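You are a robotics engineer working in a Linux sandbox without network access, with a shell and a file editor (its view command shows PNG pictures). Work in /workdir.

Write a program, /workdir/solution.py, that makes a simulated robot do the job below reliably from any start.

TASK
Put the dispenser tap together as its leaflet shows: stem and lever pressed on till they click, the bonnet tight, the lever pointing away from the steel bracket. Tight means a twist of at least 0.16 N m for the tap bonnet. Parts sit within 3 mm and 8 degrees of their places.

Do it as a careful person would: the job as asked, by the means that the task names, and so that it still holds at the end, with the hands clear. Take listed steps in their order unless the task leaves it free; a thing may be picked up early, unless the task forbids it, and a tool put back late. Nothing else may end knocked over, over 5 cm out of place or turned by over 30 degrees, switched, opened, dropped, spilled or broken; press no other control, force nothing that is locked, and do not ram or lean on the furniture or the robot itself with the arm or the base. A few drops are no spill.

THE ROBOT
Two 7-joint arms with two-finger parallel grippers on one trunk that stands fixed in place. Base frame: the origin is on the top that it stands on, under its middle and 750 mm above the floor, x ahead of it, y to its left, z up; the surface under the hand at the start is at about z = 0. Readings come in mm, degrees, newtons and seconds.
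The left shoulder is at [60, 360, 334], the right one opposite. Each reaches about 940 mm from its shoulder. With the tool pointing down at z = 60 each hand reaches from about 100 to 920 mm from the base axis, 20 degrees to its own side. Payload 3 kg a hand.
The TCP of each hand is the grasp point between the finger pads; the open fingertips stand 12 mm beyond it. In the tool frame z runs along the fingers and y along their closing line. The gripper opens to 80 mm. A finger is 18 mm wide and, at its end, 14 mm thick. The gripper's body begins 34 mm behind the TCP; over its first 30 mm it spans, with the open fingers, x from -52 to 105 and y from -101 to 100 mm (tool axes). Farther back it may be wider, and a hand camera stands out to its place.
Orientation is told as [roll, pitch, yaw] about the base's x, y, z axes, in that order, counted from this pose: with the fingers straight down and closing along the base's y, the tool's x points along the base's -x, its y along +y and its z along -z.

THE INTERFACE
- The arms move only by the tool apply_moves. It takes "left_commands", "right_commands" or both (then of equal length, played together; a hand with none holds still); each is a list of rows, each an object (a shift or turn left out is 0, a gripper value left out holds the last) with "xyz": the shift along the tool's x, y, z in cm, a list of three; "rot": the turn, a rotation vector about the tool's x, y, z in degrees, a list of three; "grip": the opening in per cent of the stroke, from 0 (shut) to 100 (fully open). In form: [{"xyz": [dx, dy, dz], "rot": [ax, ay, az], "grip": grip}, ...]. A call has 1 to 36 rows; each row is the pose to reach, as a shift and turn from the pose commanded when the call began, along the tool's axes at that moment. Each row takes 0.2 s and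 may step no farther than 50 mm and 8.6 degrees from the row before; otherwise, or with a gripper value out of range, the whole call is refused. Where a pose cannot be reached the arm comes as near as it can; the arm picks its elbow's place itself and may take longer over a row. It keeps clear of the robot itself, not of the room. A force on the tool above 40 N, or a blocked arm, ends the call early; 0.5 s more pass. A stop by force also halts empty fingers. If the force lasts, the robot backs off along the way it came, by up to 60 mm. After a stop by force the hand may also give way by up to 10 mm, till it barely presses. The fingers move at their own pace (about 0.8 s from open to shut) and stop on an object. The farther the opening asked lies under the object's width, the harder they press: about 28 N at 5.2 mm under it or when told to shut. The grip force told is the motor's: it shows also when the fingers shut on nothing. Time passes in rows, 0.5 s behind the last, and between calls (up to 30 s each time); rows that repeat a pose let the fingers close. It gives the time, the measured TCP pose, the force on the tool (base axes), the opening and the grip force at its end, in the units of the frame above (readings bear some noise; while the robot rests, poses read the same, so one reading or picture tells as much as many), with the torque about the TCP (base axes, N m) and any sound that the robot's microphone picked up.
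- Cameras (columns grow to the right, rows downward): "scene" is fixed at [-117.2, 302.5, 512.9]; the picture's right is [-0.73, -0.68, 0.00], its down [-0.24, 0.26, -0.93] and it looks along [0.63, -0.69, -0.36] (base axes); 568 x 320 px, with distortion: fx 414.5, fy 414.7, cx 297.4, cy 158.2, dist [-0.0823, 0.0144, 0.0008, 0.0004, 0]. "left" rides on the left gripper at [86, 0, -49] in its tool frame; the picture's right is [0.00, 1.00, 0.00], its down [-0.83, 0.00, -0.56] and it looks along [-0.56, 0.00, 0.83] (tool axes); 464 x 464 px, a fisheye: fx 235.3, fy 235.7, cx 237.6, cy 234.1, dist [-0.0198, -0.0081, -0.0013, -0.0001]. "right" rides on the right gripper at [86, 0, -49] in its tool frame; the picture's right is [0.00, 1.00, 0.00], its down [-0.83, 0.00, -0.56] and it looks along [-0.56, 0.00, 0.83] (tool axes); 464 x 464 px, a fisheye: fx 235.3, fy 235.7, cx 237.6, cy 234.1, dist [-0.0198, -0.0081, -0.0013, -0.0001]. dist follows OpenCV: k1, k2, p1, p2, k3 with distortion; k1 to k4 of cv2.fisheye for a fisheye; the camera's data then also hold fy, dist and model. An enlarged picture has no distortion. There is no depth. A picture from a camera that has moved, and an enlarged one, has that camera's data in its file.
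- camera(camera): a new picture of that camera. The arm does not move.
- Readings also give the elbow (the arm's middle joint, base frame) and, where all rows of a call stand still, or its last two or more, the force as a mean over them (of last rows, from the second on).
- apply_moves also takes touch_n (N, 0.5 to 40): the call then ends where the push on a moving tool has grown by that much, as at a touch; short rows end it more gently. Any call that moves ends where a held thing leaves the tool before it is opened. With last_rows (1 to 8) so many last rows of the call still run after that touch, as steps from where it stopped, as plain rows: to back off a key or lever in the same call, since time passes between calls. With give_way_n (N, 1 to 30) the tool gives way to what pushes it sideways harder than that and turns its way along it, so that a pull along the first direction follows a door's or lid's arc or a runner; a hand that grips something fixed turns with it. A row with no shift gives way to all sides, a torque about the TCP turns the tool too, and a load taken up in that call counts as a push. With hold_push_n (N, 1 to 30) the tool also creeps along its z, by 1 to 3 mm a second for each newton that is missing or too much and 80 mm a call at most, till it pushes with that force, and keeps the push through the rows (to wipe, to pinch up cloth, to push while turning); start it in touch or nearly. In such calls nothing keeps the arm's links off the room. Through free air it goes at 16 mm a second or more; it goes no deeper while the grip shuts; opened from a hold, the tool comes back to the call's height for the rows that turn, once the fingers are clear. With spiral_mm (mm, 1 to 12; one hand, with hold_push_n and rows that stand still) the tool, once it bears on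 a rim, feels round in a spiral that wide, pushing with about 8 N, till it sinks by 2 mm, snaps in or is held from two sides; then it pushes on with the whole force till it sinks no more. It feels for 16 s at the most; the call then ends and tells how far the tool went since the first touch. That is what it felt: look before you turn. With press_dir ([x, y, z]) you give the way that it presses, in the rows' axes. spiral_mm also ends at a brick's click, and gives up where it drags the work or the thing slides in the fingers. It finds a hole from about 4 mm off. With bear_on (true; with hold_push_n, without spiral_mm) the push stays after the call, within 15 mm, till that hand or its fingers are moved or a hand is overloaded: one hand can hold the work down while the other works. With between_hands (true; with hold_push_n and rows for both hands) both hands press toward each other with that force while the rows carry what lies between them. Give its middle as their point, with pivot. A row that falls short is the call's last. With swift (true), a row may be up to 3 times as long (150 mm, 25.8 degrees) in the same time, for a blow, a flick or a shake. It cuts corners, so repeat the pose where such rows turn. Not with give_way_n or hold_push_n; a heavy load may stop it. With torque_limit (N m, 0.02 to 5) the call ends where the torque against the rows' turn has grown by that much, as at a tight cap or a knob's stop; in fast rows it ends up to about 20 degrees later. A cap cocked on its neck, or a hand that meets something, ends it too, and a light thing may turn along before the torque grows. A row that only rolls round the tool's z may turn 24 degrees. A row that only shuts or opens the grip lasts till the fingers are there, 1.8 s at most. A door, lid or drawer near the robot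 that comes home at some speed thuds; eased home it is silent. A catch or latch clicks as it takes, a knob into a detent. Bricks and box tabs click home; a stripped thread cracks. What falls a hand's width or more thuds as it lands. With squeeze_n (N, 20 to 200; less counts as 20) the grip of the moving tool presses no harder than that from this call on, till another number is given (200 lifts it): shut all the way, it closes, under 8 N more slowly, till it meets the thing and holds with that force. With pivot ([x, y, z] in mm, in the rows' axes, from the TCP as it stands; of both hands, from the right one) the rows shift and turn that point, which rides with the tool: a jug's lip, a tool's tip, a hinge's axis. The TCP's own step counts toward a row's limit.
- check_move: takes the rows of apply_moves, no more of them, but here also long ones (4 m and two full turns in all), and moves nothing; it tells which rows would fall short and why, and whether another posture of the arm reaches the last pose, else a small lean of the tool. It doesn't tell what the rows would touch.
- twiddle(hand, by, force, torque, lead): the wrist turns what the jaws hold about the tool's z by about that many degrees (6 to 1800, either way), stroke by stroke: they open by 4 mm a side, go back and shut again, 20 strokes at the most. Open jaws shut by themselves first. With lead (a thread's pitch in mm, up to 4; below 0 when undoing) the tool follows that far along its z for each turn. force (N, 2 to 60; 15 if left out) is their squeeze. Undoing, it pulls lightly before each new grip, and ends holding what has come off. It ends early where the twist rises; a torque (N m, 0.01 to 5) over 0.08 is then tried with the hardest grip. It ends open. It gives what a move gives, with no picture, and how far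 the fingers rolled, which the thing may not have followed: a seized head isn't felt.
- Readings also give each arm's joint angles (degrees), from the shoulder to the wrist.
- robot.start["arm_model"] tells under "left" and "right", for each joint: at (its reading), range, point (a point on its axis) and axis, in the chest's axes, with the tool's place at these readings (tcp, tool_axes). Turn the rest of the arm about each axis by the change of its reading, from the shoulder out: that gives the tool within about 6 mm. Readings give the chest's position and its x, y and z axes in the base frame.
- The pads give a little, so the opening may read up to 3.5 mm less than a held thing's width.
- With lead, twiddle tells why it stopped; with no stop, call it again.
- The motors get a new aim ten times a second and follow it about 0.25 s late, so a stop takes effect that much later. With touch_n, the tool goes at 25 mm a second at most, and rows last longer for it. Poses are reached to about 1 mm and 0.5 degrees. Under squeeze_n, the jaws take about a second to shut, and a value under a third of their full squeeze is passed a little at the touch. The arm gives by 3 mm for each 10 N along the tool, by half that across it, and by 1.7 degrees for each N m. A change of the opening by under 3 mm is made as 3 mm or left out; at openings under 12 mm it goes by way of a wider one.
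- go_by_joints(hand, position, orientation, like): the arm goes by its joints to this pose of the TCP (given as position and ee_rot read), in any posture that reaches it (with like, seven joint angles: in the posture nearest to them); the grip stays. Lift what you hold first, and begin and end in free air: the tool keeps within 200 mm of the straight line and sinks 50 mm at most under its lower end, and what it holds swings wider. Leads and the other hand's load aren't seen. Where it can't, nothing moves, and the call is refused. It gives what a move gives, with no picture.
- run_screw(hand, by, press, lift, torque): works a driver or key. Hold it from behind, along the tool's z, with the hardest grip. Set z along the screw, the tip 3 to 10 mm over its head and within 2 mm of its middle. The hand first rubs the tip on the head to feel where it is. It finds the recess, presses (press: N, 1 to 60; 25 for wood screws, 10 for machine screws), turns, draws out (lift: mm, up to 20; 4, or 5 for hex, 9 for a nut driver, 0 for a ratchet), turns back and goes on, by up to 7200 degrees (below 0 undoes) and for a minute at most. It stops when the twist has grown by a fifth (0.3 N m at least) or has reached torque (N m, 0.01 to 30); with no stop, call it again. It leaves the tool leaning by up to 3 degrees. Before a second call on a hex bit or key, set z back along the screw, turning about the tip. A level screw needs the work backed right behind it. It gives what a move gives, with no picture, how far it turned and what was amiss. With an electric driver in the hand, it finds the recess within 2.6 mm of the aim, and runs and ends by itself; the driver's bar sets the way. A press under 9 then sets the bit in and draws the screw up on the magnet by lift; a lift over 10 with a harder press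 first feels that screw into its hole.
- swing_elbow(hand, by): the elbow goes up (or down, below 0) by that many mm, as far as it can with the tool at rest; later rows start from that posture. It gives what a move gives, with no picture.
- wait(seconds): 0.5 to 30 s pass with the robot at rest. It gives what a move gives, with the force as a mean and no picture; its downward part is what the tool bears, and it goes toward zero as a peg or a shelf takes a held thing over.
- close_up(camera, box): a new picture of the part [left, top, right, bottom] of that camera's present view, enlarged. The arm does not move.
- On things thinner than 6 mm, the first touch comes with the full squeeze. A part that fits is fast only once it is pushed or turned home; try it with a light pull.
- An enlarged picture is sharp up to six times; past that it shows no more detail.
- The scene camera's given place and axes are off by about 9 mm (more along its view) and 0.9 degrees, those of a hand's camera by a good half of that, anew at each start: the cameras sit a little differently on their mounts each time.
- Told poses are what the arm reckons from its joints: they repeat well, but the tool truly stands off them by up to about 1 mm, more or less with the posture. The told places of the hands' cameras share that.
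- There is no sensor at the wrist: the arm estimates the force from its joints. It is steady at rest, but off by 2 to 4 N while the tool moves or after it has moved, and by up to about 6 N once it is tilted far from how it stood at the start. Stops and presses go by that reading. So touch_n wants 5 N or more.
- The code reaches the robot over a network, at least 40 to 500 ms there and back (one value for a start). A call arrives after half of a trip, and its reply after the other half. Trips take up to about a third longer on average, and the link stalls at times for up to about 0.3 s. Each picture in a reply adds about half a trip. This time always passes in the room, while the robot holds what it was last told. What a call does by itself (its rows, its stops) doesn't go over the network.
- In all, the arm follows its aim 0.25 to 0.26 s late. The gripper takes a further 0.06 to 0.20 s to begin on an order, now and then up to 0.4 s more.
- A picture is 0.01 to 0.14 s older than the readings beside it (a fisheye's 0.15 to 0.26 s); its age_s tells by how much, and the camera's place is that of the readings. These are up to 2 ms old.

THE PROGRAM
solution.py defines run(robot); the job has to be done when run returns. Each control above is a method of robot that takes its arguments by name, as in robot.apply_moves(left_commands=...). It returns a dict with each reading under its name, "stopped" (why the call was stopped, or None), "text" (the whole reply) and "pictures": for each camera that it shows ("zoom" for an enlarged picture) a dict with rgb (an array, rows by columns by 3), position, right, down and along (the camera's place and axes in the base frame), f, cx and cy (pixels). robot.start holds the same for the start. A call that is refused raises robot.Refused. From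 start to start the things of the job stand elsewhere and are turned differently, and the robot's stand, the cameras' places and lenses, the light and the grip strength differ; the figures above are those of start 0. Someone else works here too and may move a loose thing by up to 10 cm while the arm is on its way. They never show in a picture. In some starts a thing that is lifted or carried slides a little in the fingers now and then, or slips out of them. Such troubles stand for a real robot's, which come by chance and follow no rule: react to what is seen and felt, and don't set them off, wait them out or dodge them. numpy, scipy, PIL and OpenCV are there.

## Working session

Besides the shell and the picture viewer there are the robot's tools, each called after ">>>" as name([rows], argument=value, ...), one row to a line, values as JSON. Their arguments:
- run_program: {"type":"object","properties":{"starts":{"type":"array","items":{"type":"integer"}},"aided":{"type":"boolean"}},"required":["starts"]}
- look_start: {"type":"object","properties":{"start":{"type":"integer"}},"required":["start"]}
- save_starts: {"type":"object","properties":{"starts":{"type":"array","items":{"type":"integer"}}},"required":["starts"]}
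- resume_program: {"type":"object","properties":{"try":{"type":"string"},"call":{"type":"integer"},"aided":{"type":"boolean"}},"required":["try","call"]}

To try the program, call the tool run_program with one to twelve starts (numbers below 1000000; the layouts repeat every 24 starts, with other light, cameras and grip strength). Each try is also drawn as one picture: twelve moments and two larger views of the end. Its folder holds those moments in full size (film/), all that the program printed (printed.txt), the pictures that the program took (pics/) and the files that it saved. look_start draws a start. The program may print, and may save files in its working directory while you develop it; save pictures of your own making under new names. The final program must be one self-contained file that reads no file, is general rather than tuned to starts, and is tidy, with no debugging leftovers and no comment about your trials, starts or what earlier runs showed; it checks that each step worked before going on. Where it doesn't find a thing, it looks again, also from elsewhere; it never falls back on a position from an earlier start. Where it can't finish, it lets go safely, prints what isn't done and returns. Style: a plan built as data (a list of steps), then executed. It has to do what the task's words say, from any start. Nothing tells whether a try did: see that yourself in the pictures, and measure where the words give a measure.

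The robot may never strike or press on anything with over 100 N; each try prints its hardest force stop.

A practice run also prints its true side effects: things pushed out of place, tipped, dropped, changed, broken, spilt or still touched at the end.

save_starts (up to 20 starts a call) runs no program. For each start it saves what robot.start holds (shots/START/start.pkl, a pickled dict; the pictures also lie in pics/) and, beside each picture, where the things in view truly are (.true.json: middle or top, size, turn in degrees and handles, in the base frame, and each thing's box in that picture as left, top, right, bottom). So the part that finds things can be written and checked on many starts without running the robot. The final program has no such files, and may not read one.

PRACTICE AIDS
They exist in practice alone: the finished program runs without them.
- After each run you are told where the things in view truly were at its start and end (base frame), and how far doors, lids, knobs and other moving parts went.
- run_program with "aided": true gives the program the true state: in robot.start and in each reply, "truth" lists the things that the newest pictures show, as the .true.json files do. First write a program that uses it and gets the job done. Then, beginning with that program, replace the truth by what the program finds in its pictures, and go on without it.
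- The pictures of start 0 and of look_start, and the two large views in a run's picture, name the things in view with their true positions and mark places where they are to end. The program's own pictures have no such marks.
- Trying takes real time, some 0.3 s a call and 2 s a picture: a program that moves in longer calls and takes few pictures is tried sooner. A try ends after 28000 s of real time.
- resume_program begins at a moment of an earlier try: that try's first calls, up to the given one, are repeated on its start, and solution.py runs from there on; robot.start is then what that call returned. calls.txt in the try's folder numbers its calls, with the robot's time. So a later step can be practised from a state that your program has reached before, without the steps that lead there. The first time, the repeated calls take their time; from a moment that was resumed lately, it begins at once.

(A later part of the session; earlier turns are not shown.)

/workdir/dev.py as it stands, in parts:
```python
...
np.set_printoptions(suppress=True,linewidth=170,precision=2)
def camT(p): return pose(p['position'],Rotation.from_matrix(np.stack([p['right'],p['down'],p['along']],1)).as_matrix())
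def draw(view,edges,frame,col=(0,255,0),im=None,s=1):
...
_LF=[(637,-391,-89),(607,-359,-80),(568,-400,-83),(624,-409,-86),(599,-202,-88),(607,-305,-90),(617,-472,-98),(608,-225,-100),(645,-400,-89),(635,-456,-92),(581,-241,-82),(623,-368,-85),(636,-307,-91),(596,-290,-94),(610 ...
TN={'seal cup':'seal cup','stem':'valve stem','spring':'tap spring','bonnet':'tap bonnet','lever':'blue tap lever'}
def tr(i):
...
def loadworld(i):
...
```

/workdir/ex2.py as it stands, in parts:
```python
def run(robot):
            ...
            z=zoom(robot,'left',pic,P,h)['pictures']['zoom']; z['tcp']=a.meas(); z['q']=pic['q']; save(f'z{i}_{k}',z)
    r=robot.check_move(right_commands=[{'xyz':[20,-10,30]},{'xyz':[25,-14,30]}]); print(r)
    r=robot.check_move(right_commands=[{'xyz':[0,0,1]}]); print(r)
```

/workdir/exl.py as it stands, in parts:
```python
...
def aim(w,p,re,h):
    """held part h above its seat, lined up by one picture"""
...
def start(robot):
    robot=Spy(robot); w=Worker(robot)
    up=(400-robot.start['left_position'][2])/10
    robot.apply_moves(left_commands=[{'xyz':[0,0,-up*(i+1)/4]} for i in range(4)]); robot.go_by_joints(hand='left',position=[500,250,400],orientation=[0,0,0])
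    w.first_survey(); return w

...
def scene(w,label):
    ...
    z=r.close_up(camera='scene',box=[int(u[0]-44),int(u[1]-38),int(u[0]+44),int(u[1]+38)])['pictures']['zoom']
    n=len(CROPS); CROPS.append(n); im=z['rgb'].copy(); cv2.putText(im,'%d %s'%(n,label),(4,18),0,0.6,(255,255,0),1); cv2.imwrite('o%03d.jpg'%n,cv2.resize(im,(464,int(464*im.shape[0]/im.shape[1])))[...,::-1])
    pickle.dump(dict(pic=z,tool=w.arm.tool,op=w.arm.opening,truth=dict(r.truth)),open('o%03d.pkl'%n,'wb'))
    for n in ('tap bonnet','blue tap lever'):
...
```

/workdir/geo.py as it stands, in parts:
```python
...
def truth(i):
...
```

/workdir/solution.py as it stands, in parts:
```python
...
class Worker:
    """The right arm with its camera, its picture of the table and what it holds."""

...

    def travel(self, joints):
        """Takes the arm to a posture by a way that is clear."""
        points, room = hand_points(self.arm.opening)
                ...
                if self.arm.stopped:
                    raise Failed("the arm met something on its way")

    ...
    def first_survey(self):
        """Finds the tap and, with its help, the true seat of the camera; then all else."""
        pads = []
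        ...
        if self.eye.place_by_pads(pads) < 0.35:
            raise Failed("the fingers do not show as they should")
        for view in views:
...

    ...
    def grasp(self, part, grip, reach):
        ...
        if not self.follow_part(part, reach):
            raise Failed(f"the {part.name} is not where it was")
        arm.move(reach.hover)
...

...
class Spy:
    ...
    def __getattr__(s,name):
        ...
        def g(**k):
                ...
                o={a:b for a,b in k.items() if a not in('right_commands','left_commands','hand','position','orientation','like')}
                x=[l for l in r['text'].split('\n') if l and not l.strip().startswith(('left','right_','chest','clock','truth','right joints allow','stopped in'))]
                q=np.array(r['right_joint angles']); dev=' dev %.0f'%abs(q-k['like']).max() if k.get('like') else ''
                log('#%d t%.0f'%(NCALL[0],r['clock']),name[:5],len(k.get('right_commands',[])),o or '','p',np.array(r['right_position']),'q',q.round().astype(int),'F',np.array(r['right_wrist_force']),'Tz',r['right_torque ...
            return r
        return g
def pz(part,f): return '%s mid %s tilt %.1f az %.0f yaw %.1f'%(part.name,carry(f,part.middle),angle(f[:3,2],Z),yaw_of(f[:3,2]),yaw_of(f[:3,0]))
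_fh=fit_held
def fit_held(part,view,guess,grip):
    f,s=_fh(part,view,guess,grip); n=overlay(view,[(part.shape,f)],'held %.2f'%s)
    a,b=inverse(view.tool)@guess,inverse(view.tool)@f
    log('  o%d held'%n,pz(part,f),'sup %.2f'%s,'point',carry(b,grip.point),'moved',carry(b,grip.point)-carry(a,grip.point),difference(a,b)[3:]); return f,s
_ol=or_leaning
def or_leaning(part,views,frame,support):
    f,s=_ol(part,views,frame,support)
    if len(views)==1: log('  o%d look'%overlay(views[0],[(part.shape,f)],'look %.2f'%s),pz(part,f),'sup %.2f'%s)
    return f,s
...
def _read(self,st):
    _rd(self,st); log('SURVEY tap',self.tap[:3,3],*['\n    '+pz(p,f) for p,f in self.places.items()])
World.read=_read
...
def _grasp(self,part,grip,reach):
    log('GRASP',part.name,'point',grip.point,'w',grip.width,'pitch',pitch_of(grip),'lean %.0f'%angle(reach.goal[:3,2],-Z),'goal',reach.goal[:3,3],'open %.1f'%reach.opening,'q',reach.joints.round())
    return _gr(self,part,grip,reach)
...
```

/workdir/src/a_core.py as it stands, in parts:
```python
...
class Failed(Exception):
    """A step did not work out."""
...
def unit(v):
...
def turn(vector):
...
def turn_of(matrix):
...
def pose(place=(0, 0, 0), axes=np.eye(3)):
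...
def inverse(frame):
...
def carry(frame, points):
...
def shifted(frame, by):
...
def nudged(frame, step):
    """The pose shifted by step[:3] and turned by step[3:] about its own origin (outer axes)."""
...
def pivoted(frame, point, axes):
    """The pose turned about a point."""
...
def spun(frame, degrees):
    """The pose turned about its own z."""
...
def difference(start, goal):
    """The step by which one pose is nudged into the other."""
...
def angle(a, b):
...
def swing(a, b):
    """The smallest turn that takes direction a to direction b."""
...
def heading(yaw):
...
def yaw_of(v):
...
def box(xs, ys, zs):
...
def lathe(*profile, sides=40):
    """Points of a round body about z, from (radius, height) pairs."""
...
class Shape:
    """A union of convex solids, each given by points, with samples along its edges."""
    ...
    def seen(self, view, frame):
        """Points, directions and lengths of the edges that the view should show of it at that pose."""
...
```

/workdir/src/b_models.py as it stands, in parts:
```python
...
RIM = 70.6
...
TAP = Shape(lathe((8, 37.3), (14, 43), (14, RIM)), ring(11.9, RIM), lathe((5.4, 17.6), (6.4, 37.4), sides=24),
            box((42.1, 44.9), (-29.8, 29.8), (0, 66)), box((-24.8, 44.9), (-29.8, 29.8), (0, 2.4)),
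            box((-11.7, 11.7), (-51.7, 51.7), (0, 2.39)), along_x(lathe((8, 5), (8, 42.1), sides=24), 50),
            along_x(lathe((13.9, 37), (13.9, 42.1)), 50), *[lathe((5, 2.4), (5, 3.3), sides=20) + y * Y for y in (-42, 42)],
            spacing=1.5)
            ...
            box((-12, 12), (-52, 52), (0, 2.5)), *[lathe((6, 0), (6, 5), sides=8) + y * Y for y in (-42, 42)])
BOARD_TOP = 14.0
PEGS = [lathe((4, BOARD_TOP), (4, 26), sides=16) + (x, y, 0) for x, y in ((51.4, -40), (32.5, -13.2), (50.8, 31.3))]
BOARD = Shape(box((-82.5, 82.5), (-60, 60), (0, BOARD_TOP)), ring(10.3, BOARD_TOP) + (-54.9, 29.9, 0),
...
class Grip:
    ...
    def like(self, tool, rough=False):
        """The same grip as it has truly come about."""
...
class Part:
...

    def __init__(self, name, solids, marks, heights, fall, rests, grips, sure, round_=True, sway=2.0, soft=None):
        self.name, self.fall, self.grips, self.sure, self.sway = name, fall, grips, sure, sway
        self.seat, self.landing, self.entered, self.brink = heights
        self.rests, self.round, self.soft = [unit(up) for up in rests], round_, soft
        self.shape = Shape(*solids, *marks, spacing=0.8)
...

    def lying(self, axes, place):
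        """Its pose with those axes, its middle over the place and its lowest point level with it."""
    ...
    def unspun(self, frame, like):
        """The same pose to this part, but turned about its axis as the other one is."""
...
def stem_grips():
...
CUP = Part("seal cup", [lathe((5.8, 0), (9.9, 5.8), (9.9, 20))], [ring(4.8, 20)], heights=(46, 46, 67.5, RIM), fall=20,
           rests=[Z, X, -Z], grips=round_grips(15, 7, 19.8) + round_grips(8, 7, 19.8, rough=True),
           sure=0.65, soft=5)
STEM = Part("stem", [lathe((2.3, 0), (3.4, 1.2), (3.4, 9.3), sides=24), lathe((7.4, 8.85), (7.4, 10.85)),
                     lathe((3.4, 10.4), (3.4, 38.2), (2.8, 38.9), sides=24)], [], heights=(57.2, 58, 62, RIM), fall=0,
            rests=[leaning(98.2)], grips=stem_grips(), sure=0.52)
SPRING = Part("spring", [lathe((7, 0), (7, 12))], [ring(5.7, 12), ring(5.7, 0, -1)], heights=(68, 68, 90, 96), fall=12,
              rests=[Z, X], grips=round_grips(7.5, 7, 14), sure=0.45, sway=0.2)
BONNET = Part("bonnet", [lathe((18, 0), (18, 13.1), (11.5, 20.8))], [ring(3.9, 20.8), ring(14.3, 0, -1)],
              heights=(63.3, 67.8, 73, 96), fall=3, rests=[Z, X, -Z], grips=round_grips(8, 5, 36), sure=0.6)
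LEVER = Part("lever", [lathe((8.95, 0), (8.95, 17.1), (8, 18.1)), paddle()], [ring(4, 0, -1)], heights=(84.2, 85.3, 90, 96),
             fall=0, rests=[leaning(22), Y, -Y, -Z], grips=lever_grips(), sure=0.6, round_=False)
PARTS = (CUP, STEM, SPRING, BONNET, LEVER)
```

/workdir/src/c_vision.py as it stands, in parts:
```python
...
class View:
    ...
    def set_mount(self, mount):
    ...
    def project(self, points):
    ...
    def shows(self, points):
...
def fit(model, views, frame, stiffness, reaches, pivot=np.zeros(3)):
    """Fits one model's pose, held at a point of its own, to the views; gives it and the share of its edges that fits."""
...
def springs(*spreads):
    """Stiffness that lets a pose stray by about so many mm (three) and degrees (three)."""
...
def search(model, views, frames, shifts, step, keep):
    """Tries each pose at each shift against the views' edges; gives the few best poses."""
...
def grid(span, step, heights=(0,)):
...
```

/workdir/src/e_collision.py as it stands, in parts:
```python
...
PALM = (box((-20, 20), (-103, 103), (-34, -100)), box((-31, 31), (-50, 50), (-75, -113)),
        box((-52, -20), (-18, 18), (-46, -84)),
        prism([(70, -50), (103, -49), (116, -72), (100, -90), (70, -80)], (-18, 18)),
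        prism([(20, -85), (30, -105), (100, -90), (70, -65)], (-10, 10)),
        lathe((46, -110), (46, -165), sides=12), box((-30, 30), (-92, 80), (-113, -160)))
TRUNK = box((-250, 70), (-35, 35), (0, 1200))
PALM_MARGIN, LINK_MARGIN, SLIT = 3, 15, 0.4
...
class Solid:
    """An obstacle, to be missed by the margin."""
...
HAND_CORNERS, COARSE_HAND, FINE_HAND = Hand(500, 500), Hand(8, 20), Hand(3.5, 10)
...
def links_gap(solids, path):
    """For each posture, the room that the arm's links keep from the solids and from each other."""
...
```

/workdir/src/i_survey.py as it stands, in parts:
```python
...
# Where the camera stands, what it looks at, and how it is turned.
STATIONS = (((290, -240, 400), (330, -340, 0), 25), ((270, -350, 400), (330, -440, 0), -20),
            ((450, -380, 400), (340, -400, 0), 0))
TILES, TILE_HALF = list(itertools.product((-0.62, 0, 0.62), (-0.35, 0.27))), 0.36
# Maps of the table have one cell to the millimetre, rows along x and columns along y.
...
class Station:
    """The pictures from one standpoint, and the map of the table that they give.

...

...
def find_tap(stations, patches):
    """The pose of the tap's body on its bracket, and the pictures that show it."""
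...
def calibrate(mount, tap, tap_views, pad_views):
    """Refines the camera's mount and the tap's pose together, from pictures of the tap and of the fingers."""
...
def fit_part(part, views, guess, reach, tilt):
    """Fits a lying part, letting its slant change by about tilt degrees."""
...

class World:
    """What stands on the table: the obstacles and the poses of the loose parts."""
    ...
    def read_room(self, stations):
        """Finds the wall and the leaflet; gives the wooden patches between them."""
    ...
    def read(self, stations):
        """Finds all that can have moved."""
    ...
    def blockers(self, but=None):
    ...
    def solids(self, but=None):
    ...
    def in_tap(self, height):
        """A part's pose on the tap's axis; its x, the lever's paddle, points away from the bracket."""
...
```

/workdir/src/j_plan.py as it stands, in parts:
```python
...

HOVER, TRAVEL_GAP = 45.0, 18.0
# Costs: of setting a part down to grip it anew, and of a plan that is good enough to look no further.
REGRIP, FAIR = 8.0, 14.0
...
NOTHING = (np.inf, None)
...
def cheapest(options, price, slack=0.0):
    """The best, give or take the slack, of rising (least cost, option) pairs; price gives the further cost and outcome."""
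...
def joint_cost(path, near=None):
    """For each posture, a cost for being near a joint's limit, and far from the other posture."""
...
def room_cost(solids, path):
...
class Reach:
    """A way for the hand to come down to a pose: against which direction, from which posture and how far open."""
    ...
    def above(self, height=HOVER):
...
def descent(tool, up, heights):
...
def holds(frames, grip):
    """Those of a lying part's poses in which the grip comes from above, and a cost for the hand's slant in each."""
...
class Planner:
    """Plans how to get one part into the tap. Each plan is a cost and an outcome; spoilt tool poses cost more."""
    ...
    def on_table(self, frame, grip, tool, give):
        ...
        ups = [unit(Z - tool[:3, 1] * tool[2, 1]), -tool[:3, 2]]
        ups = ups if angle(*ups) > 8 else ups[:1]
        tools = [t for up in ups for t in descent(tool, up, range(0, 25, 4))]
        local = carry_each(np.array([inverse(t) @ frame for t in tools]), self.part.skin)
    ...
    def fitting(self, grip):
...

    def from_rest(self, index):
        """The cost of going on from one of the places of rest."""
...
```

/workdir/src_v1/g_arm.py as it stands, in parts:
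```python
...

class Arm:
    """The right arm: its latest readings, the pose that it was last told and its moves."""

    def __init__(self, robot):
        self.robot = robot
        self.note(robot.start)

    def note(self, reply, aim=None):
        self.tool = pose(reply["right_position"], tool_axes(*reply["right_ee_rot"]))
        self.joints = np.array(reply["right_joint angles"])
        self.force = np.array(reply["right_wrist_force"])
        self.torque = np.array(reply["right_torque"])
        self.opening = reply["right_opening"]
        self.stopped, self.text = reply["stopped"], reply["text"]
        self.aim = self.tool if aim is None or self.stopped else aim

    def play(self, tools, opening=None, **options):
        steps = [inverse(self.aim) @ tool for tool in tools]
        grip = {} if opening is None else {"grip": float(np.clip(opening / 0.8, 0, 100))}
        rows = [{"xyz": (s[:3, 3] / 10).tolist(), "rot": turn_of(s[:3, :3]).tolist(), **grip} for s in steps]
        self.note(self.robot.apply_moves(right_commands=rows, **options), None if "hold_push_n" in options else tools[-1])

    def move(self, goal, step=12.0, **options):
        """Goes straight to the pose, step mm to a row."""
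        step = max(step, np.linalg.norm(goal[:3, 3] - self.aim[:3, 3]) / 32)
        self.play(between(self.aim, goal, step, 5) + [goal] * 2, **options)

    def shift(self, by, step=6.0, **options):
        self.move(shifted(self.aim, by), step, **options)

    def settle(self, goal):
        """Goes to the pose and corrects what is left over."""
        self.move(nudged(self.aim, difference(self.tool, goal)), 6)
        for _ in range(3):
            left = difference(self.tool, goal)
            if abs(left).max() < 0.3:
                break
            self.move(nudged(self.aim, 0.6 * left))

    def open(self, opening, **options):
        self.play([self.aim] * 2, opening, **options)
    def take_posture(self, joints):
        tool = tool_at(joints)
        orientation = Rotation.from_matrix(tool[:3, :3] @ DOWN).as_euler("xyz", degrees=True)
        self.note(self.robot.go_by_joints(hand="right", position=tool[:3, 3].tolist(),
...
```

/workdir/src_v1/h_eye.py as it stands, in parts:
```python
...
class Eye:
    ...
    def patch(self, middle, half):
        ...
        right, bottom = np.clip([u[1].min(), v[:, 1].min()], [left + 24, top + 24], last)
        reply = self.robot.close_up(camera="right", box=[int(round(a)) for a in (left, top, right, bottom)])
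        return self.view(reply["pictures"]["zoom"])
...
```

```bash
cd /workdir && python3 - <<'EOF'
import re
p='src/g_arm.py'; s=open(p).read()
s=s[:s.index('class Arm:')]+'''class Arm:
    """The right arm: its latest readings, the pose that it was last told and its moves."""

    def __init__(self, robot):
        self.robot, self.clicks = robot, 0
        self.note(robot.start)

    def note(self, reply, aim=None):
        self.tool = pose(reply["right_position"], tool_axes(*reply["right_ee_rot"]))
        self.joints = np.array(reply["right_joint angles"])
        self.force, self.torque = np.array(reply["right_wrist_force"]), np.array(reply["right_torque"])
        self.opening, self.squeeze = reply["right_opening"], reply["right_grip_force"]
        self.stopped = reply["stopped"]
        self.aim = self.tool if aim is None or self.stopped else aim
        self.clicks += any("snap" in line or "click" in line for line in reply["text"].splitlines() if "heard" in line)

    def play(self, tools, opening=None, **options):
        steps = [inverse(self.aim) @ tool for tool in tools]
        grip = {} if opening is None else {"grip": float(np.clip(opening / 0.8, 0, 100))}
        rows = [{"xyz": (s[:3, 3] / 10).tolist(), "rot": turn_of(s[:3, :3]).tolist(), **grip} for s in steps]
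        self.note(self.robot.apply_moves(right_commands=rows, **options), tools[-1])

    def open(self, opening):
        self.play([self.aim] * 2, opening)

    def move(self, goal, step=8.0, turn_step=5.0, **options):
        """Goes straight to the pose, step mm to a row."""
        step = max(step, np.linalg.norm(goal[:3, 3] - self.aim[:3, 3]) / 32)
        self.play(between(self.aim, goal, step, turn_step) + [goal], **options)

    def approach(self, goal, shares=(0.5, 0.8, 1)):
        """Goes gently to the pose in legs, each making up for the lag of the last; False if it meets something."""
        start = self.tool
        for share in shares:
            tool = nudged(start, share * difference(start, goal))
            for _ in range(2):
                self.move(nudged(tool, np.clip(difference(self.tool, self.aim), -1.5, 1.5)), 3, touch_n=7)
                if not self.stopped:
                    break
            else:
                return False
        return True

    def sink(self, depth, limit, step):
        """Goes down in short steps, yielding sideways, till it is that deep, pushes with that force or hears a click.

        Gives the push at the end.
        """
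        free, floor, clicks = self.force, self.tool[2, 3] - depth, self.clicks
        for _ in range(int((depth + limit / 3) / step) + 2):
            push, left = self.force - free, self.tool[2, 3] - floor
            if push[2] > limit or left < 0.3 or self.clicks > clicks:
                break
            aside = push * (1, 1, 0)
            self.move(shifted(self.aim, 0.1 * unit(aside) * max(np.linalg.norm(aside) - 2.5, 0) - Z * min(step, left + 0.3)))
            if self.stopped:
                break
        return self.force[2] - free[2]

    def relax(self):
        self.move(self.tool)

    def take_posture(self, joints):
        tool = tool_at(joints)
        orientation = Rotation.from_matrix(tool[:3, :3] @ DOWN).as_euler("xyz", degrees=True)
        self.note(self.robot.go_by_joints(hand="right", position=tool[:3, 3].tolist(),
                                          orientation=orientation.tolist(), like=joints.tolist()), tool)
'''
open(p,'w').write(s)

p='src/j_plan.py'; s=open(p).read()
s=s.replace('''        ups = ups if angle(*ups) > 8 else ups[:1]
''','''        ups = [Z] if frame[2, 3] > TAP_LEVEL else ups if angle(*ups) > 8 else ups[:1]
''')
s=s.replace('''HOVER, TRAVEL_GAP = 45.0, 18.0
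''','''HOVER, TRAVEL_GAP, TAP_LEVEL = 45.0, 18.0, 45.0
''')
s=s.replace('''    def from_rest(self, index):''','''    def from_above(self, height, width, aside=0):
        """The reach that has the fingers pointing down, their tips at that height and aside of the tap's axis."""
        tools = [spun(pose(self.world.in_tap(height + 12)[:3, 3], DOWN), yaw) @ pose(aside * Y) for yaw in range(0, 360, 30)]
        return self.at_tap(tools, width, 0.1)

    def turning(self, height, width, stroke):
        """The same on the tap's axis, with the wrist wound back so that it can roll by the stroke."""
        middles = postures(pose(self.world.in_tap(height + 12)[:3, 3], DOWN), 3)
        middles[:, 6] = JOINT_RANGE[6].mean()
        costs = joint_cost(middles, self.near) + room_cost(self.solids, middles)

        def price(joints):
            half = np.linspace(0, stroke / 2, 6)
            back, forth = ([spun(tool_at(joints), side * by) for by in half] for side in (-1, 1))
            path = np.vstack([follow(joints, forth), follow(joints, back + descent(back[-1], Z, np.linspace(0, HOVER, 4)))])
            clear = FINE_HAND.gaps(self.solids, back + forth, width, 1).min() >= SLIT
            strain = (joint_cost(path) + room_cost(self.solids, path)).max()
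            return (strain, Reach(back[-1], Z, path[-1], width)) if clear else NOTHING

        return cheapest([(costs[i], middles[i]) for i in np.argsort(costs)[:40:2]], price)

    def from_rest(self, index):''')
open(p,'w').write(s)

p='src/b_models.py'; s=open(p).read()
s=s.replace('''BOARD_TOP = 14.0
''','''# What the body hides of a part that sits in its bore.
BORE = Shape(lathe((11.9, 37), (11.9, 65.5)))
BOARD_TOP = 14.0
''')
open(p,'w').write(s)

p='src/i_survey.py'; s=open(p).read()
s=s.replace('''STATIONS = (((290, -240, 400), (330, -340, 0), 25), ((270, -350, 400), (330, -440, 0), -20),
            ((450, -380, 400), (340, -400, 0), 0))
''','''STATIONS = ((((290, -240, 400), (330, -340, 0), 25), ((270, -350, 400), (330, -440, 0), -20),
             ((450, -380, 400), (340, -400, 0), 0)),
            (((370, -170, 400), (330, -240, 0), 10), ((240, -300, 410), (340, -330, 0), 0),
             ((390, -400, 400), (330, -480, 0), -12)))
''')
s=s.replace('''class World:''','''def fit_in_tap(part, views, tap):
    """The pose of a part that should sit in the tap, with the tap at the origin, and how well it fits."""
    heights = np.arange(part.seat - 1, part.landing + 1.1, 0.5)
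    guess, = search(part.shape, views, [spun(tap, 180)], np.outer(heights, Z), 0.7, 1)
    tight = fit(part.shape, views, guess, springs(0.3, 0.3, 3, 1, 1, 10), [1.5, 1, 0.7, 0.5, 0.5], part.middle)
    if tight[1] > part.sure:
        return tight
    starts = [pivoted(guess, carry(guess, part.middle), turn(by * heading(yaw))) for by in (8, 16) for yaw in range(0, 360, 45)]
    starts = search(part.shape, views, starts + [guess], grid(3, 1.5, np.arange(0, part.brink - part.seat, 1.5)), 1.5, 3)
    frame, support = max((fit(part.shape, views, s, springs(2, 2, 5, 9, 9, 20), [2, 1.3, 1, 0.7, 0.5], part.middle)
                          for s in starts), key=last)
    return max(tight, (frame, support - 0.1), key=last)


class World:''')
s=s.replace('''"""The pose of a part that should sit in the tap, with the tap at the origin, and how well it fits."""''','''"""The pose of a part that should sit in the tap, and how well it fits."""''')
open(p,'w').write(s)
EOF
cat > src/k_hand.py <<'EOF'


# ---------------------------------------------------------------- looking, picking and placing

LEFT_PARKING = (500, 250, 400)
# Anything may lie on the table, so the hand travels above this.
CLUTTER = Solid([box((-400, 1400), (-1400, 900), (-200, 28))])
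# Where to try for a hole that was missed: along the camera's line of sight, and across it.
HOPS = ((0, 0), (1.5, 0), (-1.5, 0), (3, 0), (-3, 0), (0.8, 1.4), (-0.8, -1.4), (0.8, -1.4), (-0.8, 1.4))
TOUCH, PRESS_HELD, PRESS_ON_TOP = 4.5, 24, 28
THREAD_PITCH, STROKE, TIGHT = 1.5, 120, 0.16


class Worker:
    """The right arm with its camera, its picture of the table and what it holds."""

    def __init__(self, robot):
        self.robot, self.arm, self.world = robot, Arm(robot), World()
        self.eye = Eye(robot, self.arm)
        self.part, self.grip, self.reach = None, None, None
        self.spoilt, self.clicked, self.stations = [], set(), itertools.cycle(STATIONS)

    # -- getting about

    def planner(self, part):
        return Planner(self.world, part, self.arm.joints, self.spoilt)

    def held(self):
        """The pose of the part in the hand."""
        return self.arm.tool @ inverse(self.grip.tool)

    def check_hold(self):
        if self.part is None:
            return
        low, high = self.grip.width - 4.5, self.grip.width + 2.5
        if self.arm.squeeze < 1 or not (0 if self.grip.rough else low) < self.arm.opening < (80 if self.grip.rough else high) \
                or self.arm.opening < 3:
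            part, self.part = self.part, None
            raise Failed(f"the {part.name} is not in the fingers")

    def rise(self):
        """Takes the hand back up the way that it came down."""
        if self.reach is not None:
            height = (self.arm.tool - self.reach.goal)[:3, 3] @ self.reach.up
            if height < HOVER - 3:
                self.arm.move(shifted(self.arm.tool, self.reach.up * (HOVER - height)), 6)
            self.reach = None

    def travel(self, joints, opening=None):
        """Takes the arm to a posture by a way that is clear."""
        self.rise()
        if opening is not None:
            self.arm.open(opening)
        load = np.zeros((0, 3)) if self.part is None else carry(inverse(self.grip.tool), self.part.skin)
        for goal in route(self.world.solids() + [CLUTTER], self.arm.joints, joints, self.arm.opening, load):
            start = self.arm.joints
            for posture in np.linspace(start, goal, int(abs(goal - start).max() / 45) + 2)[1:]:
                self.arm.take_posture(posture)
                self.check_hold()
                if self.arm.stopped:
                    raise Failed("the arm met something on its way")

    def come_over(self, reach):
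        if reach is None:
            raise Failed("the hand has no room to work there")
        self.travel(reach.joints, reach.opening if self.part is None else None)
        self.reach = reach

    def let_go(self):
        self.arm.open(self.reach.opening)
        self.part = None
        self.rise()

    def park_left_hand(self):
        reply = self.robot.wait(seconds=0.5)
        way = tool_axes(*reply["left_ee_rot"])[2] * (LEFT_PARKING[2] - reply["left_position"][2]) / 10
        self.robot.apply_moves(left_commands=[{"xyz": (way * share).tolist()} for share in np.linspace(0.125, 1, 8)])
        reply = self.robot.go_by_joints(hand="left", position=list(LEFT_PARKING), orientation=[0, 0, 0])
        if np.linalg.norm(np.subtract(reply["left_position"], LEFT_PARKING)) > 30:
            raise Failed("the left hand did not get there")

    # -- looking

    def stand_at(self, station):
        found = postures(aimed(*station))
        found = found[(abs(found[:, 0]) < 90) & (abs(found[:, 2]) < 90)]
        joints = found[abs(link_frames(found)[:, 3, 1, 3] - SHOULDER[1] - 20).argmin()]
        self.travel(joints) if self.world.fixed else self.arm.take_posture(joints)

    def pictures_from(self, station):
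        self.stand_at(station)
        return self.eye.wide(), [self.eye.patch(middle, TILE_HALF) for middle in TILES]

    def pads_view(self):
        side = self.arm.opening / 2 + 10
        return self.eye.close(carry(self.arm.tool, box((-9, 9), (-side, side), (-6, 12))), 6)

    def first_survey(self):
        """Finds the tap and, with its help, the true seat of the camera; then all else."""
        pads, pictures = [], []
        for opening in (30, 80):
            self.arm.open(opening)
            pads.append(self.pads_view())
        for station in next(self.stations):
            pictures.append(self.pictures_from(station))
            pads.append(self.pads_view())
        views = pads + [view for wide, tiles in pictures for view in [wide, *tiles]]
        if self.eye.place_by_pads(pads) < 0.35:
            raise Failed("the fingers do not show as they should")
        for view in views:
            view.set_mount(self.eye.mount)
        stations = [Station(*p) for p in pictures]
        tap, tap_views = find_tap(stations, self.world.read_room(stations))
        self.eye.mount, self.world.tap = calibrate(self.eye.mount, tap, tap_views, pads)
        for view in views:
            view.set_mount(self.eye.mount)
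        self.world.read([Station(*p) for p in pictures])

    def seek(self, part):
        """Surveys the table anew, from one set of standpoints after another, till the part's place is known."""
        for stations in STATIONS:
            if part not in self.world.places:
                self.rise()
                self.arm.open(80)
                self.world.read([Station(*self.pictures_from(station)) for station in stations])
        if part not in self.world.places:
            raise Failed(f"the {part.name} is not to be seen")

    def view_of(self, points, border, but):
        view = self.eye.close(points, border)
        view.blockers += self.world.blockers(but)
        return view

    def look_closely(self, part):
        """Corrects a lying part's pose by a close picture, unless it is hidden; forgets the pose if it is not there."""
        frame = self.world.places.pop(part)
        middle, points = carry(frame, part.middle), carry(frame, part.skin)
        view = self.view_of(points, 14, part)
        if view.shows(points).mean() > 0.4:
            guesses = [pivoted(frame, middle, turn(by * Z)) for by in (0, -8, 8, -16, 16)]
            guesses = [frame] + search(part.shape, [view], guesses, grid(8, 1), 1, 2)
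            found, support = or_leaning(part, [view], *max((fit_part(part, [view], g, 2, 0.3) for g in guesses), key=last))
            if support < part.sure - 0.15:
                raise Failed(f"the {part.name} is not where it was")
            frame = part.unspun(found, frame)
        self.world.places[part] = frame

    def look_at_held(self, lifted=True):
        """Measures how the part sits in the fingers; gives how far that is from what was thought, and the picture."""
        part, tool, before = self.part, self.arm.tool, self.held()
        points = carry(before, part.skin)
        if np.linalg.norm(before[:2, 3] - self.world.tap[:2, 3]) < 15 and before[2, 3] < part.brink + 12:
            points = np.vstack([points, carry(self.world.tap, lathe((14, 55), (14, RIM)))])
        view = self.view_of(points, 10, part)
        frame, support = fit_held(part, view, before, self.grip, lifted)
        frame = frame if support > part.sure - 0.25 else before
        self.grip = self.grip.like(inverse(frame) @ tool)
        view.blockers = [view.blockers[0], (part.shape, frame)]
        return abs(difference(before, frame) / (1, 1, 1, 2, 2, 2)).max(), view

    def tap_in(self, view):
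        """The tap's pose as this picture has it."""
        view.blockers += [(part.shape, self.world.places[part]) for part in self.world.seated]
        frame, support = fit(TAP, [view], self.world.tap, springs(0.6, 0.6, 0.15, 0.02, 0.02, 0.1), [2, 1.3, 1, 0.7, 0.5])
        return frame if support > 0.3 else self.world.tap

    def look_in_tap(self, part):
        """The part's height in the tap, or None if it is not seen to sit straight there from two sides."""
        world, views, planner = self.world, [], self.planner(part)
        world.seated = [other for other in world.seated if other is not part]
        world.places.pop(part, None)
        planner.spoilt = []
        for _ in range(2):
            self.come_over(planner.from_above(max(part.brink, part.landing + part.top) + 4, 50)[1])
            planner.spoilt += [spun(self.reach.goal, by) for by in range(-60, 61, 15)]
            self.arm.move(self.reach.above(20))
            view = self.eye.close(carry(world.tap, lathe((16, 55), (16, 100), (16 if part.round else 42, 100))), 6)
            view.blockers.append((part.shape, world.in_tap(part.seat)))
            view.set_mount(inverse(view.tool) @ world.tap @ inverse(self.tap_in(view)) @ view.camera)
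            view.blockers[1:2] = [(BORE, world.tap)]
            views.append(view)
            frame, support = fit_in_tap(part, views, world.tap)
            off = difference(part.unspun(world.in_tap(0), frame), frame)
            if support > part.sure - 0.15 and max(abs(off[:2])) < 2.5 and off[2] < part.landing + 2 and max(abs(off[3:])) < 6:
                world.places[part] = world.in_tap(off[2])
                world.seated.append(part)
                return off[2]
        if support > part.sure - 0.1:
            world.places[part] = frame
        return None

    # -- handling the parts

    def pick_up(self, part):
        """Comes down on the part, following it by close pictures, grips it and lifts it."""
        arm, world = self.arm, self.world
        self.seek(part)
        plan = self.planner(part).best_pick(world.places[part])[1]
        if plan is None:
            del world.places[part]
            raise Failed(f"the hand has no room round the {part.name}")
        planned, grip, reach = plan
        world.places[part], goal = planned, reach.goal
        self.come_over(reach)
        for height in (HOVER, 22):
            arm.move(reach.above(height))
            self.look_closely(part)
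            middle, change = carry(planned, part.middle), difference(planned, world.places[part])
            shift = carry(world.places[part], part.middle) - middle
            if np.linalg.norm(shift) > 4 or np.linalg.norm(change[3:]) > 9:
                return
            reach.goal = shifted(pivoted(goal, middle, turn(Z * change[5])), shift)
        frame = world.places.pop(part)
        self.spoilt.append(reach.goal)
        if not arm.approach(reach.goal) and (arm.tool - reach.goal)[:3, 3] @ reach.up > 2.5:
            raise Failed(f"a finger met something beside the {part.name}")
        arm.open(0 if part.soft is None else grip.width - part.soft)
        frame = pivoted(frame, carry(frame, grip.point), swing((frame @ grip.tool)[:3, 1], arm.tool[:3, 1]))
        self.part, self.grip = part, grip.like(inverse(frame) @ arm.tool)
        try:
            self.check_hold()
        except Failed:
            arm.open(reach.opening)
            raise
        self.spoilt.pop()
        self.look_at_held(lifted=False)
        self.rise()
        self.check_hold()

    def lay_down(self, frame, reach):
        """Sets the held part down in that pose."""
        self.come_over(reach)
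        self.look_at_held()
        self.arm.move(reach.above(22))
        lowest = carry(reach.goal @ inverse(self.grip.tool), self.part.skin)[:, 2].min()
        self.arm.approach(shifted(reach.goal, Z * max(0.5 - lowest, -1)))
        self.check_hold()
        self.world.places[self.part] = self.part.lying(frame[:3, :3], carry(self.held(), self.part.middle) * (1, 1, 0))
        self.let_go()

    def bring(self, part):
        """Brings the part over the tap in a grip that lets it go in, laying it down to grip it anew where need be."""
        for _ in range(12):
            if self.part is None:
                self.pick_up(part)
                continue
            planner = self.planner(part)
            cost, reach = planner.fitting(self.grip)
            other_cost, other = NOTHING if cost < FAIR + REGRIP else planner.setting_down(self.grip)
            if other_cost < cost:
                self.lay_down(*other)
                continue
            self.come_over(reach)
            if self.look_at_held()[0] < 2:
                return
        raise Failed(f"no good grip on the {part.name} came about")

    def feel_in(self, part):
        """Lowers the held part into the tap, trying round about if it comes down beside its hole."""
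        arm, world = self.arm, self.world

        def tool_for(height, place):
            return part.unspun(shifted(world.in_tap(height), place), self.held()) @ self.grip.tool

        lift = np.clip((self.reach.goal @ inverse(self.grip.tool))[2, 3] - part.landing, 0, part.fall)
        for along, across in HOPS:
            arm.move(tool_for(part.brink + 14, np.zeros(3)), 6)
            arm.move(tool_for(part.brink + 9, np.zeros(3)))
            self.check_hold()
            moved, view = self.look_at_held()
            if moved > 4:
                raise Failed(f"the {part.name} has slid in the fingers")
            sight = unit((self.held()[:3, 3] - view.eye) * (1, 1, 0))
            place = (self.tap_in(view) - world.tap)[:3, 3] * (1, 1, 0) + along * sight + across * np.cross(Z, sight)
            arm.approach(tool_for(part.brink + 1.5, place), (0.6, 1))
            arm.sink(self.held()[2, 3] - part.landing - lift, TOUCH, 1.5)
            self.check_hold()
            if self.held()[2, 3] < part.entered:
                return
            arm.move(shifted(arm.tool, Z * (part.brink + 5 - self.held()[2, 3])), 4)
        raise Failed(f"the {part.name} does not go in")

    def press(self, part, force, depth):
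        """Pushes down till the part clicks, and a little more; gives the push that was reached."""
        clicks = self.arm.clicks
        push = self.arm.sink(depth, force, 0.8)
        if self.arm.clicks > clicks:
            self.clicked.add(part)
            self.arm.move(shifted(self.arm.aim, -0.5 * Z))
        self.arm.relax()
        return push

    def put_in(self, part):
        if self.part is None and part not in self.world.places and self.look_in_tap(part) is not None:
            return
        self.bring(part)
        clicks = self.arm.clicks
        self.feel_in(part)
        if self.arm.clicks > clicks:
            self.clicked.add(part)
        elif part.clicks:
            self.press(part, PRESS_HELD, 6)
        else:
            self.arm.relax()
        self.let_go()
        if self.look_in_tap(part) is None:
            raise Failed(f"the {part.name} does not sit in the tap")

    def press_home(self, part):
        """Presses on top of the part with a fingertip, if it has not clicked in the grip."""
        if part in self.clicked:
            return
        if part not in self.world.seated:
            self.put_in(part)
            return self.press_home(part)
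        top = part.landing + part.top
        reach = self.planner(part).from_above(top, 0, 7.5)[1]
        self.come_over(reach)
        self.arm.open(0)
        self.arm.approach(reach.above(4))
        push = self.press(part, PRESS_ON_TOP, 9)
        height = self.look_in_tap(part)
        if height is None or part not in self.clicked and (push < PRESS_ON_TOP or height > part.seat + 1):
            raise Failed(f"the {part.name} did not click")

    def roll(self, degrees, lead, **options):
        """Rolls the hand about its axis, following a thread of that pitch; gives how far it got."""
        start = self.arm.tool
        goal = spun(shifted(self.arm.aim, -Z * lead * degrees / 360), degrees)
        self.arm.move(goal, turn_step=12 if lead else 20, **options)
        return -difference(start, self.arm.tool)[5]

    def twist(self):
        """Turns on in small steps; gives the mean twist that the fingers bear."""
        twists = []
        for _ in range(8):
            self.roll(3, 0)
            twists.append(self.arm.torque[2])
        return np.mean(twists[2:])

    def screw_down(self, part):
        """Turns the part, stroke by stroke, till the fingers slip on it at a twist that counts as tight."""
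        arm, world = self.arm, self.world
        if part not in world.seated:
            self.put_in(part)
        height = world.places[part][2, 3]
        self.come_over(self.planner(part).turning(height + 2.5, 46, STROKE)[1])
        start = self.reach.goal
        arm.move(self.reach.above(20))
        if not arm.approach(start):
            raise Failed(f"a finger met something beside the {part.name}")
        for _ in range(16):
            arm.open(0)
            if abs(arm.opening - 35.5) > 2.5:
                arm.open(self.reach.opening)
                raise Failed(f"the {part.name} is not in the fingers")
            began, turned, twist = arm.tool[:3, 3], 0, 0
            while turned < STROKE - 30 and twist < TIGHT + 0.02:
                turned += max(self.roll(STROKE - 20 - turned, THREAD_PITCH, torque_limit=0.2), 5)
                if arm.stopped or height < part.seat + 0.5:
                    twist, turned = self.twist(), turned + 24
            height = max(height - turned * THREAD_PITCH / 360, part.seat)
            start = pose((*(began + arm.tool[:3, 3])[:2] / 2, height + 14.5), start[:3, :3])
            arm.open(self.reach.opening)
            if twist > TIGHT + 0.02:
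                height = self.look_in_tap(part)
                if height is None or height > part.seat + 1.5:
                    raise Failed(f"the {part.name} is stiff but not down")
                return
            arm.move(start, turn_step=20)
        self.look_in_tap(part)
        raise Failed(f"the {part.name} does not get tight")

    def withdraw(self):
        """Lays down what is still held and takes the hand up and away."""
        if self.part is not None:
            plan = self.planner(self.part).setting_down(self.grip)[1]
            if plan is None:
                raise Failed(f"there is no place for the {self.part.name}")
            self.lay_down(*plan)
        self.stand_at(STATIONS[0][0])
EOF
cat > src/l_job.py <<'EOF'


# ---------------------------------------------------------------- the job

PLAN = (
    ("move the left hand out of the way", Worker.park_left_hand),
    ("find the tap and its parts", Worker.first_survey),
    ("put the seal cup into the body", Worker.put_in, CUP),
    ("put the stem into the seal cup", Worker.put_in, STEM),
    ("press the stem till it clicks", Worker.press_home, STEM),
    ("put the spring over the stem", Worker.put_in, SPRING),
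    ("put the bonnet on the body", Worker.put_in, BONNET),
    ("screw the bonnet tight", Worker.screw_down, BONNET),
    ("put the lever on the stem, pointing away from the bracket", Worker.put_in, LEVER),
    ("press the lever till it clicks", Worker.press_home, LEVER),
)
LAST_STEP = ("take the hand away", Worker.withdraw)
ATTEMPTS = 7


def carry_out(worker, aim, action, *things):
    """Tries a step till it works or the attempts are spent; tells which."""
    for _ in range(ATTEMPTS):
        try:
            action(worker, *things)
            return True
        except (Failed, worker.robot.Refused) as trouble:
            print(f"While trying to {aim}: {trouble}")
    return False


def run(robot):
    worker = Worker(robot)
    left = list(itertools.dropwhile(lambda step: carry_out(worker, *step), PLAN))
    if not carry_out(worker, *LAST_STEP):
        left.append(LAST_STEP)
    print("Not done: " + "; ".join(step[0] for step in left) if left else "The tap is assembled.")
EOF
python3 - <<'EOF'
p='/workdir/src/b_models.py'; s=open(p).read()
s=s.replace("sway=2.0, soft=None):","sway=2.0, soft=None, clicks=False):")
s=s.replace("self.rests, self.round, self.soft = [unit(up) for up in rests], round_, soft","self.rests, self.round, self.soft, self.clicks = [unit(up) for up in rests], round_, soft, clicks")
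s=s.replace("grips=stem_grips(), sure=0.52)","grips=stem_grips(), sure=0.52, clicks=True)").replace("sure=0.6, round_=False)","sure=0.6, round_=False, clicks=True)")
open(p,'w').write(s)
EOF
cat > dbg.py <<'EOF'


# ================================================================ development overlay
import pickle, time, traceback
np.set_printoptions(suppress=True,linewidth=200,precision=1)
LOG=open('log.txt','w')
def log(*a): print(*a,file=LOG); LOG.flush()
NCALL=[0]; CROPS=[]; WK=[]
def overlay(view,pairs,label,extra=None):
    im=view.rgb.astype(np.float32); im=(255*np.clip(im/np.percentile(im,99.5),0,1)**0.7).astype(np.uint8)
    for (model,frame),col in zip(pairs,((0,255,0),(255,0,255),(255,255,0))):
        for u in view.project(carry(frame,model.seen(view,frame)[0])):
            cv2.circle(im,(int(round(u[0]*16)),int(round(u[1]*16))),10,col,-1,cv2.LINE_AA,4)
    n=len(CROPS); CROPS.append(n)
    cv2.putText(im,'%d %s'%(n,label),(4,18),0,0.6,(0,0,0),4); cv2.putText(im,'%d %s'%(n,label),(4,18),0,0.6,(255,255,0),1)
    cv2.imwrite('o%03d.jpg'%n,im[...,::-1])
    w=WK[0].world
    pickle.dump(dict(pic={k:v for k,v in view.picture.items()},tool=view.tool,op=view.opening,camera=view.camera,frames=[f for m,f in pairs],label=label,extra=extra,
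        tap=w.tap,board=w.board,places={p.name:f for p,f in w.places.items()},truth=dict(WK[0].robot.truth)),open('o%03d.pkl'%n,'wb'))
    return n
class Spy:
    def __init__(s,r): s.r=r; s.start=r.start if 'right' in r.start.get('pictures',{}) else {**r.wait(seconds=0.5),'pictures':r.camera(camera='right')['pictures']}; s.Refused=r.Refused; s.truth={}
    def __getattr__(s,name):
        f=getattr(s.r,name)
        def g(**k):
            try: r=f(**k)
            except s.Refused as e: log('REFUSED',name,str(e)[:300],k.get('like') and np.array(k['like'])); raise
            NCALL[0]+=1
            for t in r.get('truth',[]) or []: s.truth[t['name']]=t
            if name not in('camera','close_up','check_move'):
                o=' '.join('%s=%s'%(a[:3],b) for a,b in k.items() if a not in('right_commands','left_commands','hand','position','orientation','like'))
                x=[l for l in r['text'].split('\n') if l and not l.strip().startswith(('left','right_','chest','clock','truth','right joints allow','stopped','stops so far'))]
                q=np.array(r['right_joint angles']); dev=' dev %.0f'%abs(q-k['like']).max() if k.get('like') else ''
                log('#%d t%.0f'%(NCALL[0],r['clock']),name[:2],len(k.get('right_commands',[])) or '',o,np.array(r['right_position']),str(q.round().astype(int).tolist()).replace(' ','') if name[0]=='g' or r['stopped'] else '','F',np.array(r['right_wrist_force']),r['right_torque'][2],'op',r['right_opening'],round(r['right_grip_force']),dev,('STOP '+r['stopped'].replace('(right hand)','')[:70]) if r['stopped'] else '',' / '.join(x)[:300])
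            return r
        return g
def pz(part,f): return '%s mid %s tilt %.1f az %.0f yaw %.1f'%(part.name,carry(f,part.middle),angle(f[:3,2],Z),yaw_of(f[:3,2]),yaw_of(f[:3,0]))
_TN={'seal cup':'seal cup','stem':'valve stem','spring':'tap spring','bonnet':'tap bonnet','lever':'blue tap lever'}
def tru(part):
    t=WK[0].robot.truth.get(_TN[part.name]); return 'TRUE %s tilt %s'%(t['centre'],t.get('tilt')) if t else ''
_fh=fit_held
def fit_held(part,view,guess,grip,lifted):
    f,s=_fh(part,view,guess,grip,lifted); n=overlay(view,[(part.shape,f)],'held %.2f'%s,(part.name,guess,grip.point,grip.tool,grip.width,lifted))
    a,b=inverse(view.tool)@guess,inverse(view.tool)@f
    log('  o%d held'%n,pz(part,f),'sup %.2f'%s,'point',carry(b,grip.point),'moved',carry(b,grip.point)-carry(a,grip.point),difference(a,b)[3:],tru(part)); return f,s
_ol=or_leaning
def or_leaning(part,views,frame,support):
    f,s=_ol(part,views,frame,support)
    if len(views)==1: log('  o%d look'%overlay(views[0],[(part.shape,f)],'look %.2f'%s,(part.name,)),pz(part,f),'sup %.2f'%s,tru(part))
    return f,s
_fi=fit_in_tap
def fit_in_tap(part,views,tap):
    f,s=_fi(part,views,tap)
    log('  o%d INTAP'%overlay(views[-1],[(part.shape,f)],'in %.2f'%s,(part.name,)),part.name,(f-tap)[:3,3]+Z*tap[2,3],'tilt %.1f yaw %.1f'%(angle(f[:3,2],Z),yaw_of(f[:3,0])),'sup %.2f'%s,tru(part)); return f,s
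_ti=Worker.tap_in
def _tap_in(self,view):
    f=_ti(self,view); log('  tap',difference(self.world.tap,f)[:3],'sight',unit(self.world.tap[:3,3]+70*Z-view.eye)); return f
Worker.tap_in=_tap_in
_rd=World.read
def _read(self,st):
    _rd(self,st); log('SURVEY tap',self.tap[:3,3],'board',None if self.board is None else self.board[:3,3],*['\n    '+pz(p,f)+' '+tru(p) for p,f in self.places.items()])
World.read=_read
def pitch_of(g): return round(float(np.degrees(np.arctan2(g.tool[2,0],-g.tool[2,2]))))
_bp=Planner.best_pick
def _best(self,frame):
    t=time.time(); r=_bp(self,frame)
    if r[1] is None: log('PICK NONE',pz(self.part,frame))
    else:
        same,grip,reach=r[1]
        log('PICK',self.part.name,'cost %.0f'%r[0],'point',grip.point,'w',grip.width,'rough'*grip.rough,'pitch',pitch_of(grip),'lean %.0f'%angle(reach.goal[:3,2],-Z),'goal',reach.goal[:3,3],'open %.1f'%reach.opening,'q',reach.joints.round(),'%.0fs'%(time.time()-t))
    return r
Planner.best_pick=_best
def _wrap(name,after=None):
    f=getattr(Worker,name)
    def g(self,*a):
        r=f(self,*a); after(self,r); return r
    def h(self,*a):
        log(name.upper(),'call',NCALL[0]); return f(self,*a)
    setattr(Worker,name,g if after else h)
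for _n in ('lay_down','feel_in','press','let_go'): _wrap(_n)
_wrap('twist',lambda w,r: log('TWIST %.2f'%r))
_sk=Arm.sink
def _sink(self,*a):
    r=_sk(self,*a); w=WK[0]; log('SUNK push %.1f'%r,'' if w.part is None else 'held at %s'%(w.held()[:3,3]-w.world.tap[:3,3]*(1,1,0))); return r
Arm.sink=_sink
def _save(w):
    W=w.world
    pickle.dump(dict(mount=w.eye.mount,tap=W.tap,board=W.board,fixed=[(s.shape.clouds,s.margin) for s in W.fixed],places={p.name:f for p,f in W.places.items()},seated=[p.name for p in W.seated],clicked=[p.name for p in w.clicked]),open('state%d.pkl'%NCALL[0],'wb'))
def _load(w,path):
    d=pickle.load(open(path,'rb')); W=w.world; N={p.name:p for p in PARTS}
    w.eye.mount,W.tap,W.board=d['mount'],d['tap'],d['board']; W.fixed=[Solid(c,margin=m) for c,m in d['fixed']]
    W.places={N[k]:f for k,f in d['places'].items()}; W.seated=[N[k] for k in d['seated']]; w.clicked={N[k] for k in d['clicked']}
_co=carry_out
RESUME=None
def carry_out(worker,aim,action,*things):
    if not WK:
        WK.append(worker)
        if RESUME: _load(worker,RESUME[0])
    if RESUME and aim in [s[0] for s in PLAN[:RESUME[1]]]: return True
    log('STEP',aim,'call',NCALL[0],'cpu %.0f'%time.process_time()); _save(worker)
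    def act(w,*t):
        try: return action(w,*t)
        except Failed as e: log('FAILED',e); raise
    return _co(worker,aim,act,*things)
_run=run
def run(robot):
    try: _run(Spy(robot)); log('END call',NCALL[0],'cpu %.0f'%time.process_time())
    except Exception: log('CRASH',traceback.format_exc()); raise
EOF
./mk.sh dbg.py && cat > t8.py <<'EOF'
from dev import *
import time
for k,S in enumerate(STATIONS):
    for st in S:
        f=postures(aimed(*st)); f=f[(abs(f[:,0])<90)&(abs(f[:,2])<90)]; j=f[abs(link_frames(f)[:,3,1,3]-SHOULDER[1]-20).argmin()]
        T=tool_at(j); print(k,j.round(),T[:3,3],carry(T,np.vstack(PALM))[:,1].min().round(),[round(float(links_gap(loadworld(i).fixed,j[None])[0])) for i in (7,13,18)])
for i in (16,0,2,19,22,13):
    w=loadworld(i)
    for q in PARTS[:4]: w.places[q]=w.in_tap(q.seat)
    P=Planner(w,BONNET,np.array([0,-20,0,140,0,40,0.]),[]); t=time.time()
    c,r=P.turning(65.8,46,120); print(i,w.tap[:2,3],c,r and r.joints.round(),time.time()-t)
    c,r=P.from_above(100,50); print('   ',c,r and r.joints.round(),r.opening)
    P=Planner(w,LEVER,r.joints,[]);c,r=P.from_above(103.4,0,7.5); print('   ',c,r and r.joints.round(),r.opening)
EOF
python3 t8.py
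```

```text
0 [ 11. -19.  18. 140.  -6.  94.   7.] [ 338.06 -243.24  313.53] -323.0 [40, 40, 40]
0 [-12. -36.   7. 151.   1.  88.  15.] [ 323.32 -382.49  323.2 ] -485.0 [40, 40, 40]
0 [ 31.  12. -34. 111.   0. 109.  -5.] [ 468.39 -384.86  302.86] -487.0 [40, 40, 40]
1 [-51.   7.  78. 120.   0. 101.  23.] [ 403.91 -178.59  307.41] -272.0 [40, 40, 40]
1 [  1. -42.  10. 153.   5.  89.   7.] [ 303.27 -305.55  334.09] -406.0 [40, 40, 40]
1 [-67.  -6.  59. 125.  -3.  99.   7.] [ 419.17 -427.21  309.41] -530.0 [40, 40, 40]
16 [ 339.3 -214.9] inf None 0.30130743980407715
    5.220795191001796 [-28. -40.  69. 167.  56.  47. -11.] 60
    3.793273056907397 [-29. -42.  70. 166.  57.  48.  19.] 10
0 [ 337.85 -314.36] inf None 0.2827639579772949Traceback (most recent call last):
  File "/workdir/t8.py", line 12, in <module>
    c,r=P.from_above(100,50); print('   ',c,r and r.joints.round(),r.opening)
                                                                   ^^^^^^^^^
AttributeError: 'NoneType' object has no attribute 'opening'
```

```bash
cd /workdir && cat > t9.py <<'EOF'
from dev import *
for xy in ((338.6,-215),(338.6,-315),(338.6,-415),(289,-365),(289,-315)):
    o=[]
    for z in (79,83,100,113,128,160):
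        T=pose((*xy,z),DOWN); P=postures(T,2); P[:,6]=-45
        ease=np.minimum(joint_room(P),171-P[:,3]); lg=links_gap([Solid([TRUNK])],P); s=''
        for name,m in (('f',abs(P[:,4])>90),('p',abs(P[:,4])<=90)):
            if m.any():
                k=np.flatnonzero(m)[np.minimum(ease,lg)[m].argmax()]; s+='%s%.0f/%.0f '%(name,ease[k],lg[k])
        o.append('z%d %s'%(z,s))
    print(xy,' | '.join(o))
EOF
python3 t9.py
```

```text
(338.6, -215) z79 f9/40 p7/13  | z83 f8/40 p7/9  | z100 f6/40 p6/11  | z113 f4/40 p5/17  | z128 f2/40 p5/10  | z160 p5/6 
(338.6, -315) z79 f12/40 p2/25  | z83 f11/40 p2/16  | z100 f8/40 p1/5  | z113 f7/40 p0/6  | z128 f4/40 p-0/6  | z160 p-1/12 
(338.6, -415) z79 f11/40 p3/4  | z83 f11/40 p2/20  | z100 f8/40 p1/21  | z113 f6/40 p-0/14  | z128 f4/40 p-1/7  | z160 p-1/-1 
(289, -365) z79 f14/35  | z83 f14/35  | z100 f12/34  | z113 f10/19  | z128 f6/7  | z160 f1/8 
(289, -315) z79 f14/40  | z83 f14/40  | z100 f12/39  | z113 f9/24  | z128 f7/7  | z160 f1/9 
```

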